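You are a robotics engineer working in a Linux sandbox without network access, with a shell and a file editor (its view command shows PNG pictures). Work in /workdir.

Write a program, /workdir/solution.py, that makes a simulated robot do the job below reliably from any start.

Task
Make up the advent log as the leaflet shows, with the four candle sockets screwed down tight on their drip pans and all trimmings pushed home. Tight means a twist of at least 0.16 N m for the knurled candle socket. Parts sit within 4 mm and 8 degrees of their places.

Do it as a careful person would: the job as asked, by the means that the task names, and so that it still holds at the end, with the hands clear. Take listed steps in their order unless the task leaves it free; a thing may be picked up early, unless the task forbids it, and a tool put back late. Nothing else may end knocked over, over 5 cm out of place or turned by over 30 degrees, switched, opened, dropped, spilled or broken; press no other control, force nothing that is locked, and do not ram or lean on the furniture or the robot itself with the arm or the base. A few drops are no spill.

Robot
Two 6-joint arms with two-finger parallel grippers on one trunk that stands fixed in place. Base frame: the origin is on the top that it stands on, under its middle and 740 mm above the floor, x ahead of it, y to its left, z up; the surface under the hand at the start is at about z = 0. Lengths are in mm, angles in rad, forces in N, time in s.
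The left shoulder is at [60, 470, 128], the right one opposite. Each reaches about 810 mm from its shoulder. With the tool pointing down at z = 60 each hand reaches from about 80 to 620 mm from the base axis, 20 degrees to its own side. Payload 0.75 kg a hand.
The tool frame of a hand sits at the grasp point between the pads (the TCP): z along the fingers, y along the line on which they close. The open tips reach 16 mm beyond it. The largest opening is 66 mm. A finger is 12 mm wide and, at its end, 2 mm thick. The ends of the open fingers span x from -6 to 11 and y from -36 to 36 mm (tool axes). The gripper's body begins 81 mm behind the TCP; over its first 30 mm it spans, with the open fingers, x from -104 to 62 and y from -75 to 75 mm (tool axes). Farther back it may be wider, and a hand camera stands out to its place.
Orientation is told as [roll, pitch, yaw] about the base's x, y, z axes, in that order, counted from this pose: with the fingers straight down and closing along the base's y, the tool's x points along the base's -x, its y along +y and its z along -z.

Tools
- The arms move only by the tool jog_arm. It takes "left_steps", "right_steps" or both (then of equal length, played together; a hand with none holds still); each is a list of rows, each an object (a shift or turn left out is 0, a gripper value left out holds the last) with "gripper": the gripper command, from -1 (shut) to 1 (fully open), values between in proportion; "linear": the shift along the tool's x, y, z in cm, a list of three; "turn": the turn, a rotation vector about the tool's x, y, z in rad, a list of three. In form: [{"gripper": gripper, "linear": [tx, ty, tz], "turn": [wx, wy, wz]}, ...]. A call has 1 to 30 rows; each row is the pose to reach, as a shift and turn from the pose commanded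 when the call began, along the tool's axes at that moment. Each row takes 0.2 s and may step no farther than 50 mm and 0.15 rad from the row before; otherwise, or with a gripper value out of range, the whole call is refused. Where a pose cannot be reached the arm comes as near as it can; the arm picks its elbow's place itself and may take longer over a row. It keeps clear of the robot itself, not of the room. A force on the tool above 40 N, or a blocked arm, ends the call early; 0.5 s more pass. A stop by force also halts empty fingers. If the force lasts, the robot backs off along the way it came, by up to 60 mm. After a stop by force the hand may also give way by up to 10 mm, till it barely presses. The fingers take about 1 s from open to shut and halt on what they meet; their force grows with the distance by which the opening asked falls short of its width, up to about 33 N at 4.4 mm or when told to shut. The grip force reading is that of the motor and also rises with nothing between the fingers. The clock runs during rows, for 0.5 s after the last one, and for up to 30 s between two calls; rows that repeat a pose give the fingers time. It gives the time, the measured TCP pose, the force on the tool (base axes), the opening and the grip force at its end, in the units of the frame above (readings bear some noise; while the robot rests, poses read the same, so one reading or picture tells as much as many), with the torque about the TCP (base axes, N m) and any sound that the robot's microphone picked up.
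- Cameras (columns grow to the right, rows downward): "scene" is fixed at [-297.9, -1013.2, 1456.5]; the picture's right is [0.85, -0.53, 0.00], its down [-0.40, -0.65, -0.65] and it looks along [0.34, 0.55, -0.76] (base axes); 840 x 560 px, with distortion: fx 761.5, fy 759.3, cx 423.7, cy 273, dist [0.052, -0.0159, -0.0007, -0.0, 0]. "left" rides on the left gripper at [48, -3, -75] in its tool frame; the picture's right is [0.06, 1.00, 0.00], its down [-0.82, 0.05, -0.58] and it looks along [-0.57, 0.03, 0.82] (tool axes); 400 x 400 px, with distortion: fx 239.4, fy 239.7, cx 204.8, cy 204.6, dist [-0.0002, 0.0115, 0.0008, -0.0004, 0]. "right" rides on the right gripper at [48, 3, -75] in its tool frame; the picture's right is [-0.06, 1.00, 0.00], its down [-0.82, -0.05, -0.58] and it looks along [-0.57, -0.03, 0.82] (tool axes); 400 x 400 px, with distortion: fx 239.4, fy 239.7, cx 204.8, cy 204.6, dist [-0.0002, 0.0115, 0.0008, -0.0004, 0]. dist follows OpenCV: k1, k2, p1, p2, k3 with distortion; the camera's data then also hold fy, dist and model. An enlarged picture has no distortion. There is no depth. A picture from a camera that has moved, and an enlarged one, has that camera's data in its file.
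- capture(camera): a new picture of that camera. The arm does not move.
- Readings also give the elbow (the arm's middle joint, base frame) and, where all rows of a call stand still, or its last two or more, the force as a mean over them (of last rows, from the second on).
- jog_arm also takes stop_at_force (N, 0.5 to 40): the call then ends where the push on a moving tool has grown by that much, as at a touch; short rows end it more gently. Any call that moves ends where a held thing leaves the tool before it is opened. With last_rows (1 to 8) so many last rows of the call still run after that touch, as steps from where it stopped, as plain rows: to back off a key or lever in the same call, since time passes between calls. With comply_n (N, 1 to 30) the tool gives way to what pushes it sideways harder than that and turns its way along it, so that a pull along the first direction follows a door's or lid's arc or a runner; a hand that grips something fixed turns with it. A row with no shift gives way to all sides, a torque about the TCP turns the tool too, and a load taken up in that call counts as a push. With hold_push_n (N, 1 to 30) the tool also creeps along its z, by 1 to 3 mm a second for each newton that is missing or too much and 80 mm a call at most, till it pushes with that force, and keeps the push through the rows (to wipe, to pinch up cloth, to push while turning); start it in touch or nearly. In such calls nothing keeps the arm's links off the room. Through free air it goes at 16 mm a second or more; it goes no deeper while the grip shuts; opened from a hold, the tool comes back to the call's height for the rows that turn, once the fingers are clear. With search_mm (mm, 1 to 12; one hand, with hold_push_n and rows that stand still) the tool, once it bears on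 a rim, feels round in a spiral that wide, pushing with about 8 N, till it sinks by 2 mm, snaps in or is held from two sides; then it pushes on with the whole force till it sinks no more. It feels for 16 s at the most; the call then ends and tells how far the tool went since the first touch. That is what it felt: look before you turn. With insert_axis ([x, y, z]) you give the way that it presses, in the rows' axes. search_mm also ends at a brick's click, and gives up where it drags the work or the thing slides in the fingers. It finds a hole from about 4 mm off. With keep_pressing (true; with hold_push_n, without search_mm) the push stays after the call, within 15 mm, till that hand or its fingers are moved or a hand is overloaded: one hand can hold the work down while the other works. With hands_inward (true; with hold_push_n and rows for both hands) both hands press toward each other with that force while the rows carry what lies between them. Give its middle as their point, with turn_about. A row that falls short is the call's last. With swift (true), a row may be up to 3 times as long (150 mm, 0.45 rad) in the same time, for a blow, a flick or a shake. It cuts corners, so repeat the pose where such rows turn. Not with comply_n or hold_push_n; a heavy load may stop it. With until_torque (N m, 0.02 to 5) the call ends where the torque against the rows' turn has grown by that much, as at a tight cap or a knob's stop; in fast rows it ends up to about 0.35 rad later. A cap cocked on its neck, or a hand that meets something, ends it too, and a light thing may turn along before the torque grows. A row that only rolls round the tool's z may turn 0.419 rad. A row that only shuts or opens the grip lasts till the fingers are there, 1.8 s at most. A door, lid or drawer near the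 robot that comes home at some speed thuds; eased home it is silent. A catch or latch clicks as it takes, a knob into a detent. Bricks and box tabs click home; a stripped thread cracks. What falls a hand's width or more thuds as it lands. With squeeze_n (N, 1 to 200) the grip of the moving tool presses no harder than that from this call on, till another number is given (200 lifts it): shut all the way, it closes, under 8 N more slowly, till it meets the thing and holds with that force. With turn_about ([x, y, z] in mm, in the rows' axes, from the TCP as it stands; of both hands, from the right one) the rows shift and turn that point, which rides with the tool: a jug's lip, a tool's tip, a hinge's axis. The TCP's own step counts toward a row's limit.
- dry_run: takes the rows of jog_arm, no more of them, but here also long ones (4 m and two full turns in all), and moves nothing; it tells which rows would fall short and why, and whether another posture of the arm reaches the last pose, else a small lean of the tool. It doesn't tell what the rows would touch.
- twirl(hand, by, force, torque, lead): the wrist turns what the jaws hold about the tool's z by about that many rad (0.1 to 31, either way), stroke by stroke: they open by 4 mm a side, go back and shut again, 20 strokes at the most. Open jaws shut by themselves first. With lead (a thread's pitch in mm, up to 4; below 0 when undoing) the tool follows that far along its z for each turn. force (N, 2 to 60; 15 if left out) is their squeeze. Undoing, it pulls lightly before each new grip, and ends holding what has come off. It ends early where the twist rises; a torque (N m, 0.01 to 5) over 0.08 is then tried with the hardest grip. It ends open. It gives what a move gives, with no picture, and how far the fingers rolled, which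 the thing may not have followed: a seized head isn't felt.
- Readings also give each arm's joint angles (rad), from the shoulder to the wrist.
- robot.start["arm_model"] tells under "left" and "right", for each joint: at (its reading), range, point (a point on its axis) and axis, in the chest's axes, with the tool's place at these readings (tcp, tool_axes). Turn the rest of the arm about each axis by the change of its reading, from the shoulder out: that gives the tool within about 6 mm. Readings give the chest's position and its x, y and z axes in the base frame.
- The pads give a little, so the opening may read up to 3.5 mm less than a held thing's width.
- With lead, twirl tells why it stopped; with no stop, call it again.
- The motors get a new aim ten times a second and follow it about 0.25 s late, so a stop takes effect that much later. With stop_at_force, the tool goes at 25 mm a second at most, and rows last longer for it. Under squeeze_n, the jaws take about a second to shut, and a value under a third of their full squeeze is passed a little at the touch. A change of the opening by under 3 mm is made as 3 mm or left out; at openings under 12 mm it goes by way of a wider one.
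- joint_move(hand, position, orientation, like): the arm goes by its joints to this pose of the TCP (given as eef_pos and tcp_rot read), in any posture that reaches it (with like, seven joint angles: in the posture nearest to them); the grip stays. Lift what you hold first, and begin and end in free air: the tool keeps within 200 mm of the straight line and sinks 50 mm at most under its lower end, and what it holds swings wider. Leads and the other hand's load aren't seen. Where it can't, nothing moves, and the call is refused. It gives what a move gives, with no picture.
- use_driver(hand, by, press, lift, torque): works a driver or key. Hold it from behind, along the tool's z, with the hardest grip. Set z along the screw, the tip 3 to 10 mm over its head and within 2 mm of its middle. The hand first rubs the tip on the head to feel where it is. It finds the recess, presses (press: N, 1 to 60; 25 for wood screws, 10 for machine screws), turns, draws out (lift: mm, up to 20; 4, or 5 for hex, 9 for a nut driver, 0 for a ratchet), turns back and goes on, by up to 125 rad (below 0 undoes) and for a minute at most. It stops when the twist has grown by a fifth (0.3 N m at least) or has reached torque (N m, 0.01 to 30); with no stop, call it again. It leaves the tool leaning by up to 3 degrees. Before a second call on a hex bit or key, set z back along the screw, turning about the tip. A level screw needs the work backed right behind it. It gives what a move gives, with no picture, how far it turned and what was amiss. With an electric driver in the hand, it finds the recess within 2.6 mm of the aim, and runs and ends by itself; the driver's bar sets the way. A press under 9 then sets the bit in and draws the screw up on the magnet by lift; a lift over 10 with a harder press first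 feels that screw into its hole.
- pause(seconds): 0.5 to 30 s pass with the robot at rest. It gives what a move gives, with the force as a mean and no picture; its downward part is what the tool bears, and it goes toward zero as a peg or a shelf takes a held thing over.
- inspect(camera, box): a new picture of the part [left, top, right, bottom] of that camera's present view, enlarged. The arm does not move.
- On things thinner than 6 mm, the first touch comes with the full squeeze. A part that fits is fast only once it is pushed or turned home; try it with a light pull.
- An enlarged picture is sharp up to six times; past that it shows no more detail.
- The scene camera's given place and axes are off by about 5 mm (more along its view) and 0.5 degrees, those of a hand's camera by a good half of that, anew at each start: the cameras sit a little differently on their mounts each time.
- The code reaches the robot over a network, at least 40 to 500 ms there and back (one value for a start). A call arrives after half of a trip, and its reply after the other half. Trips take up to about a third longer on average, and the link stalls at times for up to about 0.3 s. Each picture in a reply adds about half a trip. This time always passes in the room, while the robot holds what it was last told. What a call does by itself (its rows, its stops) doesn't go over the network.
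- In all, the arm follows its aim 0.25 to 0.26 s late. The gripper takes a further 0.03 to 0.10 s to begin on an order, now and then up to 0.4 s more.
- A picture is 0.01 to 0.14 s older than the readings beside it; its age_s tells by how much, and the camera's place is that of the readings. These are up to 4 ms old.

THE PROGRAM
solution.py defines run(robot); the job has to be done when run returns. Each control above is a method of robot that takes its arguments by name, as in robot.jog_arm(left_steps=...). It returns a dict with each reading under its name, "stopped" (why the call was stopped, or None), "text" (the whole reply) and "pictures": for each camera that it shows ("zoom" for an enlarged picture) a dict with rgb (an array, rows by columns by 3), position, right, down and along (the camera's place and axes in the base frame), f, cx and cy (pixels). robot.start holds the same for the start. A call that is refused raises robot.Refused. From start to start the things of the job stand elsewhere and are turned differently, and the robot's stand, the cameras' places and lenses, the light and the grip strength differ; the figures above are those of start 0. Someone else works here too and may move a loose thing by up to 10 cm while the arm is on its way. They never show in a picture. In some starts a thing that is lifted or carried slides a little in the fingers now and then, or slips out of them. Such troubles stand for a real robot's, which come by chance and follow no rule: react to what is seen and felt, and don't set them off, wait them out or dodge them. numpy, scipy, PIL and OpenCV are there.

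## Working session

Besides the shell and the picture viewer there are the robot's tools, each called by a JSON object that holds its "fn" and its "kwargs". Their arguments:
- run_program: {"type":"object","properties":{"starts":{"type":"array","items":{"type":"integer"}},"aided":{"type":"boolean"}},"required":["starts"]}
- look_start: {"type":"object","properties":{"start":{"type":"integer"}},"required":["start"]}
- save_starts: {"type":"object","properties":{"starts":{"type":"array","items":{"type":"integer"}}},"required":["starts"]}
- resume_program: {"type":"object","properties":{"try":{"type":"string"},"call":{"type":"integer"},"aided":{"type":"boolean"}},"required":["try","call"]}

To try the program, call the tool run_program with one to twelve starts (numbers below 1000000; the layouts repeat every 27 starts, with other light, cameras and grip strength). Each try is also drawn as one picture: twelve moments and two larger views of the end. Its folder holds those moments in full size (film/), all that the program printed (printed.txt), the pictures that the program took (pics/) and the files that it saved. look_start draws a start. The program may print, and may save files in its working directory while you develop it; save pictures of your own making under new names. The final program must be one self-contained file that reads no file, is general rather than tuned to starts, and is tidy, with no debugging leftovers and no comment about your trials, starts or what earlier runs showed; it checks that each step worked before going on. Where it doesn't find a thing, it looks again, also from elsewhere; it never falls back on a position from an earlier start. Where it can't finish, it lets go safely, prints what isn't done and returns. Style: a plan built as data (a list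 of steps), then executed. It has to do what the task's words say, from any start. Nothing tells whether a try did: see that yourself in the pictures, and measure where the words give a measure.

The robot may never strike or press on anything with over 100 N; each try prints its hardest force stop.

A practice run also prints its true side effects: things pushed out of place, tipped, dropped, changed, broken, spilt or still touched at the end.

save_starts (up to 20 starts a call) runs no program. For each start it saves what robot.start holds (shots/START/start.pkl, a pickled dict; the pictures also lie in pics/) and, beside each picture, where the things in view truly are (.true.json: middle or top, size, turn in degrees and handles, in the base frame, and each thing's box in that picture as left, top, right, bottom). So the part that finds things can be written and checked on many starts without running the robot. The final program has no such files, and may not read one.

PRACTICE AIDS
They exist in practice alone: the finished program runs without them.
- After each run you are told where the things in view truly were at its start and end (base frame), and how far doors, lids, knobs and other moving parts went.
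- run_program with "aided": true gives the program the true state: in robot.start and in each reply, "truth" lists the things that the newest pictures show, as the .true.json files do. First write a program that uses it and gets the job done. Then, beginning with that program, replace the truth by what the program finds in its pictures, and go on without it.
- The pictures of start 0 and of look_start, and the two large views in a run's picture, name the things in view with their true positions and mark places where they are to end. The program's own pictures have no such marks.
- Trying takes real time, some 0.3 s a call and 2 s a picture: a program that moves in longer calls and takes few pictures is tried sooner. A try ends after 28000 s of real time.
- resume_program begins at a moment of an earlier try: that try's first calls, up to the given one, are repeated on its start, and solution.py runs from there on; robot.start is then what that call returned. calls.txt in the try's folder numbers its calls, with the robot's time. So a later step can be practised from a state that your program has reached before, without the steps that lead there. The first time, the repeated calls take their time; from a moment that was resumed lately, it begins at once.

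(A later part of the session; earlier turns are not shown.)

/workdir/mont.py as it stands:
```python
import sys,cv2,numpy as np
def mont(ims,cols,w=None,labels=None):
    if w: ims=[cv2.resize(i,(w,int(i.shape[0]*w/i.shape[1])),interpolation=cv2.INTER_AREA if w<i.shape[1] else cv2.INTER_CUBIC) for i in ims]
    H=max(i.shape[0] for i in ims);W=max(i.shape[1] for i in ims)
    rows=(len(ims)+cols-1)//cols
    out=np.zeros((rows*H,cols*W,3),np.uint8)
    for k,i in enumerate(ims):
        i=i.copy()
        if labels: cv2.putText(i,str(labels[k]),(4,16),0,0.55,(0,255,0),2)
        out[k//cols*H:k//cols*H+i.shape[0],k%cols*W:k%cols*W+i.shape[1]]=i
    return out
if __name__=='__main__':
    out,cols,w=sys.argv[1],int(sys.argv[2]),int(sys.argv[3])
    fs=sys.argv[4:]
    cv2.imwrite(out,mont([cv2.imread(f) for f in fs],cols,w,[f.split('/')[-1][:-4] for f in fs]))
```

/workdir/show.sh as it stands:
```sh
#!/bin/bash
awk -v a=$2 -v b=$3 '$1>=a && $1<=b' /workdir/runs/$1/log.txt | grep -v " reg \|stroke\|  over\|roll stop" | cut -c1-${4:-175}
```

```bash
cd /workdir && for s in 27 32 33 37 44 47 51 52; do echo "== $s"; grep -n "TROUBLE\|NO HOP\|RECOVER\|REFUSED\|hop stroke\|CRACK" runs/027_start$s/log.txt | cut -c1-200; done; echo; grep -n "JOB" runs/027_start44/log.txt
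```

```text
== 27
114:328 552s REFUSED joint_move it found no way there; nothing moved
175:555 1006s REFUSED joint_move it found no way there; nothing moved
209:673 1239s REFUSED joint_move it found no way there; nothing moved
234:764 1427s  hop stroke right [60.  -0.   0.3]
242:794 1483s  TROUBLE the bauble sits too askew in the fingers
270:875 1623s REFUSED joint_move it found no way there; nothing moved
291:926 1712s REFUSED joint_move it found no way there; nothing moved
340:1049 1928s REFUSED joint_move it found no way there; nothing moved
382:1174 2146s REFUSED joint_move it found no way there; nothing moved
470:1389 2509s REFUSED joint_move it found no way there; nothing moved
580:1589 2853s REFUSED joint_move it found no way there; nothing moved
== 32
96:271 444s REFUSED joint_move it found no way there; nothing moved
128:379 666s REFUSED joint_move it found no way there; nothing moved
162:501 902s REFUSED joint_move it found no way there; nothing moved
191:606 1095s  TROUBLE the left arm stopped in row 5 (left hand): the held thing left the tool; the commanded pose is now the measured one
199:638 1140s REFUSED joint_move it found no way there; nothing moved
224:728 1324s  hop stroke right [-60.   -1.   -0.3]
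230:753 1371s REFUSED joint_move it found no way there; nothing moved
278:874 1576s REFUSED joint_move it found no way there; nothing moved
311:962 1728s  TROUBLE the right arm stopped in row 5 (right hand): the held thing left the tool; the commanded pose is now the measured one
319:996 1777s REFUSED joint_move it found no way there; nothing moved
332:1035 1844s REFUSED joint_move it found no way there; nothing moved
475:1373 2414s REFUSED joint_move it found no way there; nothing moved
525:1478 2597s REFUSED joint_move it found no way there; nothing moved
578:1590 2811s REFUSED joint_move it found no way there; nothing moved
620:1659 2943s REFUSED joint_move it found no way there; nothing moved
== 33
77:229 398s  TROUBLE the fingers missed the drip pan
100:307 529s REFUSED joint_move it found no way there; nothing moved
129:407 741s REFUSED joint_move it found no way there; nothing moved
158:514 959s REFUSED joint_move it found no way there; nothing moved
192:641 1205s REFUSED joint_move it found no way there; nothing moved
222:745 1425s REFUSED joint_move it found no way there; nothing moved
256:837 1591s REFUSED joint_move it found no way there; nothing moved
304:969 1824s REFUSED joint_move it found no way there; nothing moved
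425:1249 2329s REFUSED joint_move it found no way there; nothing moved
576:1567 2968s REFUSED joint_move it found no way there; nothing moved
695:1773 3359s  TROUBLE the candle finds no way in
== 37
92:266 469s REFUSED joint_move it found no way there; nothing moved
121:371 693s REFUSED joint_move it found no way there; nothing moved
158:494 951s REFUSED joint_move it found no way there; nothing moved
213:695 1364s  hop stroke right [40.   0.2  0.2]
224:742 1451s REFUSED joint_move it found no way there; nothing moved
240:798 1550s  TROUBLE the left arm cannot reach there
248:840 1619s REFUSED joint_move it found no way there; nothing moved
275:914 1748s REFUSED joint_move it found no way there; nothing moved
298:976 1858s REFUSED joint_move it found no way there; nothing moved
342:1095 2078s REFUSED joint_move it found no way there; nothing moved
458:1391 2609s REFUSED joint_move it found no way there; nothing moved
512:1500 2819s REFUSED joint_move it found no way there; nothing moved
567:1614 3035s REFUSED joint_move it found no way there; nothing moved
== 44
98:307 513s REFUSED joint_move it found no way there; nothing moved
128:416 737s REFUSED joint_move it found no way there; nothing moved
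195:638 1171s REFUSED joint_move it found no way there; nothing moved
224:740 1385s REFUSED joint_move it found no way there; nothing moved
255:858 1626s REFUSED joint_move it found no way there; nothing moved
303:976 1836s REFUSED joint_move it found no way there; nothing moved
360:1118 2085s REFUSED joint_move it found no way there; nothing moved
380:1170 2176s REFUSED joint_move it found no way there; nothing moved
439:1322 2448s  TROUBLE the pine cone sits too askew in the fingers
509:1515 2780s REFUSED joint_move it found no way there; nothing moved
535:1566 2873s REFUSED joint_move it found no way there; nothing moved
585:1672 3063s REFUSED joint_move it found no way there; nothing moved
609:1726 3150s REFUSED joint_move it found no way there; nothing moved
== 47
101:301 507s REFUSED joint_move it found no way there; nothing moved
167:546 983s REFUSED joint_move it found no way there; nothing moved
197:650 1188s REFUSED joint_move it found no way there; nothing moved
226:759 1408s REFUSED joint_move it found no way there; nothing moved
227:761 1412s REFUSED joint_move it found no way there; nothing moved
260:851 1567s REFUSED joint_move it found no way there; nothing moved
294:940 1730s REFUSED joint_move it found no way there; nothing moved
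446:1291 2338s REFUSED joint_move it found no way there; nothing moved
540:1467 2650s REFUSED joint_move it found no way there; nothing moved
== 51
124:355 562s REFUSED joint_move it found no way there; nothing moved
153:452 762s REFUSED joint_move it found no way there; nothing moved
185:558 966s REFUSED joint_move it found no way there; nothing moved
254:829 1423s REFUSED joint_move it found no way there; nothing moved
314:975 1659s  TROUBLE the tree sits too askew in the fingers
315:982 1670s REFUSED joint_move it found no way there; nothing moved
321:1007 1723s REFUSED joint_move it found no way there; nothing moved
348:1082 1851s  TROUBLE the right arm stopped in row 23 (right hand): the held thing left the tool; the commanded pose is now the measured one
== 52
99:295 505s REFUSED joint_move it found no way there; nothing moved
215:709 1328s  hop stroke right [40.   0.1  0.2]
221:734 1377s REFUSED joint_move it found no way there; nothing moved
222:736 1382s REFUSED joint_move it found no way there; nothing moved
287:912 1688s REFUSED joint_move it found no way there; nothing moved
344:1036 1929s  TROUBLE the star finds no way in
345:1043 1940s REFUSED joint_move it found no way there; nothing moved
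351:1069 1995s REFUSED joint_move it found no way there; nothing moved
372:1118 2086s REFUSED joint_move it found no way there; nothing moved
462:1332 2459s REFUSED joint_move it found no way there; nothing moved
511:1450 2665s REFUSED joint_move it found no way there; nothing moved
611:1637 2995s REFUSED joint_move it found no way there; nothing moved

24:91 125s JOB drip pan 6.7 -150.0
47:161 272s JOB drip pan 6.7 -50.0
62:203 344s JOB drip pan 6.7 50.0
77:245 417s JOB drip pan 6.7 150.0
92:292 493s JOB socket 6.7 -150.0
122:398 706s JOB socket 6.7 -50.0
189:621 1146s JOB socket 6.7 50.0
218:725 1362s JOB socket 6.7 150.0
247:827 1580s JOB tree 50 100
297:959 1809s JOB tree 50 -100
333:1050 1975s JOB pine cone -50 100
354:1102 2061s JOB bauble -50 178
374:1152 2146s JOB star 50 0
408:1245 2310s JOB poinsettia -50 0
431:1296 2406s JOB pine cone -50 -100
459:1396 2580s JOB bauble -50 -178
479:1444 2658s JOB candle 6.7 -150.0
503:1492 2741s JOB candle 6.7 -50.0
529:1546 2844s JOB candle 6.7 50.0
603:1707 3123s JOB candle 6.7 150.0
```

View /workdir/runs/027_start44/film.png

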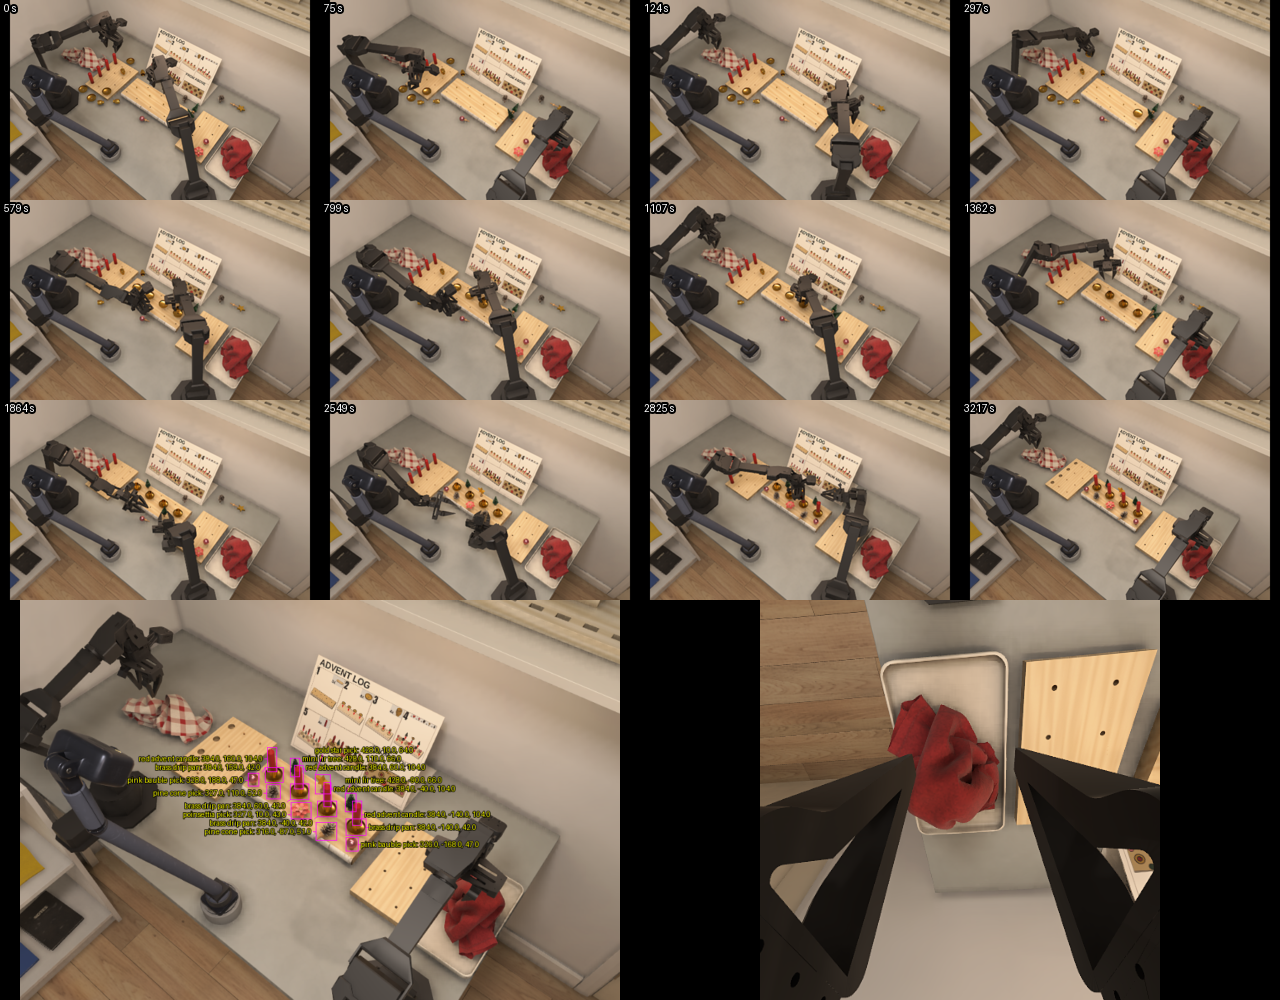

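```bash
cd /workdir && ./show.sh 027_start44 1296 1400 220; cat sh.py; cat tr.py
```

```text
1296 2406s  sight poinsettia [324.8  12.8  59.9] t0 q0.37 -> poinsettia [325.2  12.5  61.6] t0 q0.35
1296 2406s  home? [ 0.4 -0.3  1.7] tilt 0.0
1296 2406s JOB pine cone -50 -100
1301 2416s  sight pine cone [ 617.7 -269.    49.4] t0 q0.24 -> pine cone [ 620.  -267.1   48.5] t0 q0.34
1301 2416s  hop right pitch 15 w 35 cost 0.2+0.1 [325.7 -87.2  18.1] 0.0 final
1305 2421s   pre [2.  0.6 0.3] q 0.43 bias 0.0
1309 2427s   grip miss [-0.6 -0.2 -2.1] gap 35.4 of 35.0 F [-4.1 -1.6 -0.8]
1310 2430s   lifted [-0.5 -0.1 23.8] gap 35.4 F [-0.1  0.7 -6.5]
1322 2448s   observe pine cone [325.6 -88.7  94.7] t2 q0.09 foot change [-0.6 -0.2 -1.5] axis change 1.6 at [-0.  -0.3 12.6]
1322 2448s  TROUBLE the pine cone sits too askew in the fingers
1338 2480s  sight pine cone [ 180.  -119.6   20.9] t66 q0.34 -> pine cone [ 187.4 -104.1   18.5] t0 q0.26
1338 2480s  hop right pitch 0 w 35 cost 0.1+0.1 [325.7 -87.2  18.1] 0.0 final
1342 2485s   pre [ 1.8 -0.8  0.8] q 0.31 bias 0.0
1346 2492s   grip miss [ 0.  -0.2  0.2] gap 36.6 of 35.0 F [-1.3 -1.7  0.2]
1347 2494s   lifted [ 0.5 -0.2 25.1] gap 36.6 F [ 0.5 -0.2 -4.9]
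1358 2510s   observe pine cone [330.5 -90.   97.2] t17 q0.06 foot change [-8.4 -5.8  3.9] axis change 16.5 at [-7.5 -7.4 17. ]
1365 2519s   observe pine cone [328.9 -87.9  88.5] t19 q0.04 foot change [-8.1 -6.7  1.3] axis change 18.3 at [-9.6 -7.8  8.8]
1373 2532s   observe pine cone [328.9 -86.1  90. ] t49 q0.05 foot change [-28.7 -12.9  14.8] axis change 48.7 at [-28.2 -13.3  23.4]
1377 2548s   probe [0. 0. 0.] [ 1.4 -1.8 -7.1] F [-1.  -5.1  4. ] gap 36.5
1378 2549s   deeper [ 2.2 -0.7 -9.2] F [-0.5  2.7  4.2] gap 36.5
1385 2562s   observe pine cone [329.5 -90.8  69.6] t2 q0.17 foot change [ 2.3 -1.7 -3.5] axis change 1.8 at [  4.9  -2.5 -12.5]
1386 2564s   press 8 [ 0.8 -4.7 -4.1] F [-0.7 -5.7  7.3] gap 36.3 
1396 2580s  sight pine cone [325.7 -87.2  64.1] t0 q0.26 -> pine cone [324.4 -87.4  61.2] t0 q0.35
1396 2580s  home? [-1.3 -0.1 -2.9] tilt 0.0
1396 2580s JOB bauble -50 -178
1400 2584s  sight bauble [ 332.2 -351.9   49.5] t0 q0.48 -> bauble [ 332.4 -351.6   50.4] t0 q0.49
1400 2584s  hop right pitch 0 w 30 cost 0.1+0.1 [ 326.5 -165.2   18.2] 0.0 final
"sh.py run regex cols width first last [raw]: fitted overlays (and raw pictures) between two call numbers"
import pickle,sys,re,cv2,numpy as np
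from mont import mont
from lib import rgb_of
d='runs/'+sys.argv[1];lo,hi=int(sys.argv[5]),int(sys.argv[6])
L=[(n,t,cv2.imdecode(j,1)) for n,t,j in pickle.load(open(d+'/notes.pkl','rb'))]
start,log=pickle.load(open(d+'/rec.pkl','rb'))
L+=[(n,t,rgb_of(d,list(r['pictures'].values())[0])[...,::-1]) for name,k,r,t,n in log if lo<=n<=hi and name in('inspect','capture') and (len(sys.argv)>7 or re.match('blocked|seated|place|scene',t or ''))]
L=sorted([e for e in L if lo<=e[0]<=hi and re.search(sys.argv[2],e[1] or '')],key=lambda e:e[0])
print(len(L));cv2.imwrite('v/a.png',mont([e[2] for e in L],int(sys.argv[3]),int(sys.argv[4]),['%d %s'%e[:2] for e in L]))
"tr.py run lo hi: calls with poses"
from replay import *
import os
np.set_printoptions(precision=2)
r='runs/'+sys.argv[1]
if not os.path.exists(r+'/light.pkl'):
    start,log=pickle.load(open(r+'/rec.pkl','rb'));pickle.dump((start,[(a,b,({x:y for x,y in c.items() if x not in('pictures','truth')} if isinstance(c,dict) else c),d,e) for a,b,c,d,e in log]),open(r+'/light.pkl','wb'))
start,log=pickle.load(open(r+'/light.pkl','rb'));ch={n:Chain(n,start) for n in SIDES}
for name,k,rep,tag,n in log:
    if int(sys.argv[2])<=n<=int(sys.argv[3]):
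        if isinstance(rep,str): print(n,name,'REFUSED');continue
        if name in('inspect','capture'): print(n,name,tag);continue
        a=k.get('hand') or ('left' if 'left_steps' in k else 'right');q=ch[a].from_reading(rep[a+'_joint angles'])
        print(n,name[:5],a[0],len(k.get(a+'_steps',[])),np.round(rep[a+'_eef_pos']).astype(int),q,'F',np.round(rep[a+'_wrist_force']).astype(int),'g',rep[a+'_finger_gap'],re.sub(r'stops so far.*? N|None \|','',extra(rep))[:90] if (re:=__import__('re')) else '')
```

```bash
cd /workdir && grep -v " reg \|stroke T\|  over\|roll stop\|REFUSED" runs/027_start49/log.txt | awk '$1>=380 && $1<=1100' | cut -c1-170 | head -120
```

```text
382 670s  sight socket [238.3 224.3  13.5] t84 q0.35 -> socket [238.4 224.2  13.8] t88 q0.51
382 670s  hop left pitch -82 w 27 cost 1.3+0.4 [328.5 -20.4  36. ] 0.0 
386 676s   pre [0.4 0.3 0.2] q 0.58 bias -0.0
390 682s   grip miss [ 0.6 -1.1  0.9] gap 26.7 of 27.4 F [ 1.5 -1.4  0. ]
391 685s   lifted [ 0.4 -0.2 26.2] gap 26.7 F [-0.3  0.4 -6.4]
401 702s   observe socket [330.1 -17.9  67.4] t4 q0.46 foot change [-0.8  1.2 -0.9] axis change 3.4 at [ 0.7  3.5 10.4]
414 726s  sight socket [328.5 -20.4  57. ] t0 q0.51 -> socket [328.5 -22.7  57.5] t0 q0.57
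414 726s  hop right pitch 0 w 27 cost 0.1+0.1 [388.9 -46.   38.3] 0.0 final
418 731s   pre [ 0.8  0.7 -0.4] q 0.39 bias -0.0
422 737s   grip miss [-0.1  0.7  1.3] gap 26.3 of 27.4 F [-4.1 -6.9  0.1]
423 740s   lifted [-0.3  0.7 26.2] gap 26.3 F [ 0.6  0.7 -5.2]
432 752s   observe socket [386.6 -45.8  71.9] t3 q0.33 foot change [ -2.4  -1.7 -11.9] axis change 2.5 at [-2.6 -0.6  2.6]
438 760s   observe socket [388.3 -46.6  73. ] t2 q0.36 foot change [ 0.  -0.8 -0.5] axis change 1.9 at [-0.8 -1.4  3.7]
441 772s   probe [0. 0. 0.] [-0.3 -0.1 -3.7] F [ -9.1 -12.5  -1.9] gap 26.3
446 777s   observe socket [391.9 -47.1  68.6] t3 q0.25 foot change [ 4.2 -0.5  0.5] axis change 3.1 at [ 0.2  0.9 -0.7]
453 786s   observe socket [389.1 -46.   79. ] t3 q0.37 foot change [-2.8  1.5 -1. ] axis change 0.7 at [0.5 0.1 9.7]
456 798s   probe [0. 0. 0.] [ 1.4  0.4 -1.3] F [-7.1 -8.7  1.7] gap 26.3
461 803s   observe socket [394.7 -45.8  72.6] t0 q0.30 foot change [ 2.9 -1.7  0.5] axis change 0.7 at [2.1 1.3 3.2]
467 810s   observe socket [393.2 -45.2  80.1] t0 q0.40 foot change [-2.9  1.2 -0.9] axis change 0.9 at [ 3.6  1.  10.8]
471 824s   probe [0. 0. 0.] [-0.1  0.7 -4.6] F [-3.3 -6.1  0.1] gap 26.3
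476 829s   observe socket [391.5 -46.   68.2] t0 q0.31 foot change [ 1.9 -0.5  2.2] axis change 0.2 at [-0.1  0.7 -1.2]
482 837s   observe socket [389.2 -45.4  80.6] t0 q0.40 foot change [-2.   0.4 -2. ] axis change 0.2 at [-0.3  0.7 11.3]
485 849s   probe [1.2 0.  0. ] [ 1.3  0.5 -4.4] F [-10.  -12.1  -3.8] gap 26.3
490 854s   observe socket [392.6 -45.9  68.6] t1 q0.26 foot change [ 2.  -1.2  1.2] axis change 1.1 at [ 0.4  0.6 -0.8]
496 862s   observe socket [392.3 -43.9  83.3] t1 q0.42 foot change [-2.8  1.  -1. ] axis change 0.8 at [ 2.3  1.8 13.9]
499 874s   probe [-1.   0.7  0. ] [-0.4  0.2 -4.6] F [-5.3 -7.3 -1.4] gap 26.3
504 879s   observe socket [391.7 -46.5  66.7] t2 q0.30 foot change [ 2.6 -0.1  1.3] axis change 1.8 at [ 0.3  0.7 -2.6]
510 886s   observe socket [391.2 -44.4  82.1] t1 q0.40 foot change [-2.   0.5 -1.3] axis change 1.1 at [ 1.9  1.9 12.8]
513 898s   probe [ 0.4 -1.1  0. ] [ 0.1 -0.4 -3.8] F [ -9.4 -11.4  -2.1] gap 26.3
518 903s   observe socket [392.  -47.4  66.2] t3 q0.31 foot change [ 2.7 -0.3  0.2] axis change 2.6 at [ 0.7  0.2 -3.1]
528 924s  TROUBLE the fingers have lost the socket
536 939s  sight socket [392.  -46.9  59.3] t0 q0.57 -> socket [394.5 -35.5  59.1] t0 q0.41
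536 939s  hop right pitch 0 w 27 cost 0.2+0.2 [392.  -46.9  38.3] 0.0 final
540 944s   pre [4.6 1.6 0.2] q 0.23 bias 1.5
544 950s   grip miss [-0.   0.3  0.3] gap 24.4 of 27.4 F [-5.9 -7.3 -0.2]
545 952s   lifted [ 0.6  1.1 26.8] gap 24.4 F [-0.4 -0.1 -5. ]
554 965s   observe socket [389.3 -53.9  79.4] t1 q0.44 foot change [-1.8 -6.2 -0.2] axis change 1.3 at [-0.8 -8.1 10.1]
557 977s   probe [0. 0. 0.] [ 0.5  0.1 -4. ] F [-6.6 -9.7 -1.3] gap 24.2
562 982s   observe socket [390.1 -46.1  65.9] t1 q0.34 foot change [0.3 0.5 0.1] axis change 1.2 at [ 0.6  0.4 -3.5]
571 998s  TROUBLE the fingers have lost the socket
580 1012s  sight socket [389.6 -46.   59.3] t0 q0.41 -> socket [399.6 -34.3  64.1] t24 q0.06
588 1020s  found socket [406.2  69.2  58.8] t19 q0.16 s23
593 1031s  sight socket [406.2  69.2  58.8] t19 q0.16 -> socket [405.6  81.5  52.5] t100 q0.15
601 1039s  found socket [428.9  -8.1  50.8] t79 q0.18 s25
606 1052s  sight socket [428.9  -8.1  50.8] t79 q0.18 -> socket [431.4 -20.4  55.6] t98 q0.15
614 1063s  found socket [ 419.9 -111.8   52.5] t102 q0.13 s15
619 1073s  sight socket [ 419.9 -111.8   52.5] t102 q0.13 -> socket [ 417.6 -115.2   47.9] t99 q0.19
627 1081s  found socket [431.1 -19.2  50.5] t82 q0.23 s23
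632 1089s  sight socket [431.1 -19.2  50.5] t82 q0.23 -> socket [430.  -19.5  53.7] t69 q0.19
640 1097s  found socket [400.2  88.   50.6] t22 q0.13 s15
640 1097s JOB socket 6.7 50.0
645 1107s  sight socket [400.2  88.   50.6] t22 q0.13 -> socket [406.5  85.7  53.8] t104 q0.20
653 1117s  found socket [404.2 172.5  52.2] t104 q0.14 s18
657 1124s  sight socket [404.2 172.5  52.2] t104 q0.14 -> socket [402.8 177.9  54.7] t112 q0.25
665 1134s  found socket [405.5  92.3  50.2] t83 q0.12 s15
670 1143s  sight socket [405.5  92.3  50.2] t83 q0.12 -> socket [408.4  84.9  52.5] t83 q0.18
678 1152s  found socket [403.3 172.   53.6] t112 q0.15 s19
682 1160s  sight socket [403.3 172.   53.6] t112 q0.15 -> socket [402.8 178.   54.9] t112 q0.24
690 1170s  found socket [512.6 360.5  69.2] t14 q0.05 s6
694 1178s  sight socket [512.6 360.5  69.2] t14 q0.05 -> socket [512.6 360.5  69.2] t0 q-0.24
702 1186s  found socket [560.6 390.7  13.9] t88 q0.34 s35
749 1240s  found socket [ 421.8 -123.2   52.6] t103 q0.15 s19
749 1240s  found socket [560.5 391.   13.6] t85 q0.30 s39
749 1240s  found socket [203.2 378.9  13.7] t87 q0.35 s49
749 1240s  found star [ 583.  -335.5    6.1] t92 q0.13 s43
753 1251s  sight socket [ 421.8 -123.2   52.6] t103 q0.15 -> socket [ 428.1 -126.4   57.9] t161 q0.19
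808 1315s  found socket [560.5 390.9  13.9] t86 q0.30 s40
854 1373s  found socket [398.4 193.6  51.4] t98 q0.17 s21
854 1373s  found socket [204.1 377.8  13.8] t91 q0.38 s53
858 1388s  sight socket [398.4 193.6  51.4] t98 q0.17 -> socket [397.4 186.   53.6] t107 q0.19
866 1398s  found socket [419.4  -0.1  58.7] t8 q0.16 s24
871 1406s  sight socket [419.4  -0.1  58.7] t8 q0.16 -> socket [419.1  -4.5  47.3] t87 q0.16
879 1414s  found socket [417.   -4.7  54. ] t110 q0.18 s23
879 1414s JOB socket 6.7 150.0
884 1426s  sight socket [417.   -4.7  54. ] t110 q0.18 -> socket [417.1  -7.6  52.7] t77 q0.17
892 1437s  found socket [403.2 169.1  58.9] t18 q0.15 s23
897 1450s  sight socket [403.2 169.1  58.9] t18 q0.15 -> socket [402.8 172.4  44.7] t79 q0.21
905 1460s  found socket [207.2 365.6  26.5] t95 q0.08 s11
909 1469s  sight socket [207.2 365.6  26.5] t95 q0.08 -> socket [203.6 378.7  12.9] t89 q0.49
909 1469s  hop left pitch -75 w 27 cost 0.6+0.3 [331.  129.7  35.7] 0.0 
913 1474s   pre [ 0.1 -0.5  0.5] q 0.60 bias -1.0
917 1479s   grip miss [-3.3 -6.7 21.5] gap 0.0 of 27.4 F [ 0.2 -0.5 -7.2]
917 1479s  TROUBLE the fingers missed the socket
926 1492s  sight socket [203.6 378.7  13.9] t89 q0.49 -> socket [203.7 378.8  12.9] t89 q0.54
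926 1492s  hop left pitch 60 w 27 cost 0.6+0.4 [331.  129.7  35.7] 0.0 
930 1499s   pre [-0.3 -1.  -0.3] q 0.50 bias -1.0
934 1505s   grip miss [-11.5 -11.9  27.5] gap 0.0 of 27.4 F [ 1.1  1.1 -5. ]
934 1505s  TROUBLE the fingers missed the socket
943 1518s  sight socket [203.7 378.8  13.9] t89 q0.54 -> socket [203.5 378.6  13. ] t89 q0.56
943 1518s  hop left pitch -68 w 27 cost 1.1+0.3 [331.  129.7  35.7] 0.0 
947 1526s   pre [ 0.3 -0.5 -0.1] q 0.61 bias -0.5
951 1532s   grip miss [-10.1 -10.1  27. ] gap 0.0 of 27.4 F [ 1.3 -1.  -5.5]
951 1532s  TROUBLE the fingers missed the socket
960 1544s  sight socket [203.5 378.6  13.5] t89 q0.56 -> socket [203.7 378.6  12.6] t90 q0.56
960 1544s  hop left pitch -82 w 27 cost 1.0+0.4 [331.  129.7  35.7] 0.0 
964 1552s   pre [-0.1 -0.1  0.5] q 0.61 bias -1.5
968 1558s   grip miss [0.7 0.5 0.5] gap 26.4 of 27.4 F [ 1.  -1.5 -0.8]
969 1561s   lifted [ 2.2 -0.9 26.4] gap 26.4 F [-1.4  0.2 -6.5]
980 1580s   observe socket [333.2 132.7  62.2] t4 q0.46 foot change [-0.4  4.1 -8.5] axis change 4.1 at [-10.5 -15.    5.6]
988 1594s   observe socket [343.9 148.9  64.7] t2 q0.44 foot change [-0.9 -0.7  0.5] axis change 2.1 at [1.1 1.  8. ]
1001 1617s  sight socket [342.3 148.5  56.7] t0 q0.56 -> socket [342.6 145.2  56.8] t0 q0.46
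1001 1617s  hop left pitch 0 w 27 cost 0.1+0.1 [403.1 173.2  38. ] 0.0 final
1005 1622s   pre [ 0.9 -0.4  0.1] q 0.43 bias -0.0
1009 1628s   grip miss [ 0.7  0.8 -0.9] gap 26.8 of 27.4 F [-3.2  4.7  0.5]
1010 1631s   lifted [-0.7  0.7 25.6] gap 26.8 F [-1.1  1.3 -6.1]
1019 1642s   observe socket [403.1 173.8  82.2] t1 q0.40 foot change [-0.1  1.1 -0.3] axis change 0.8 at [-2.7 -3.2 13.2]
1025 1661s   probe [0. 0. 0.] [ 1.3 -1.  -1.4] F [ 8.7 -7.5  0.4] gap 26.8
1032 1669s   observe socket [406.3 177.   70.1] t2 q0.21 foot change [-2.4  0.6  1.5] axis change 2.4 at [ 1.6 -1.   1.1]
1039 1679s   observe socket [406.  176.9  81.7] t2 q0.29 foot change [-0.6 -0.5 -0.1] axis change 0.4 at [ 1.1 -1.2 12.7]
1043 1692s   probe [0. 0. 0.] [ 2.1 -1.6  0.3] F [ 9.3 -8.2  3.3] gap 26.8
1051 1703s   observe socket [407.3 177.1  69.7] t2 q0.24 foot change [ 2.1  0.6 -0.4] axis change 1.7 at [ 4.2 -1.1  0.7]
1059 1714s   observe socket [406.3 177.6  80.2] t4 q0.35 foot change [-2.5  0.9 -0.7] axis change 6.3 at [ 1.1  0.5 11.3]
1063 1729s   probe [0. 0. 0.] [ 1.9 -1.1 -0.5] F [ 8.1 -8.4  3.9] gap 26.8
1068 1734s   observe socket [405.5 176.9  70. ] t3 q0.25 foot change [0.5 0.  0.8] axis change 2.6 at [ 4.1 -2.2  1.1]
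1075 1744s   observe socket [407.6 177.9  76.5] t3 q0.37 foot change [ 1.6  0.6 -3.6] axis change 1.2 at [ 4.1 -0.8  7.5]
1079 1758s   probe [1.2 0.  0. ] [ 3.3 -1.2 -3.8] F [ 9.  -8.3  0. ] gap 26.8
1085 1765s   observe socket [405.6 178.2  67.3] t5 q0.30 foot change [-1.5 -0.9  0.6] axis change 5.0 at [ 7.  -2.3 -1.6]
1092 1775s   observe socket [407.9 178.3  83.6] t2 q0.39 foot change [ 0.6 -0.1  2.2] axis change 4.2 at [ 5.4 -3.2 14.7]
1095 1788s   probe [-1.   0.7  0. ] [-1.5  1.4 -7. ] F [ 5.3 -6.9 -0.7] gap 26.8
1100 1792s   observe socket [402.3 182.3  63.5] t4 q0.39 foot change [0.6 1.4 0.9] axis change 3.5 at [ 1.3  1.1 -5.4]
```

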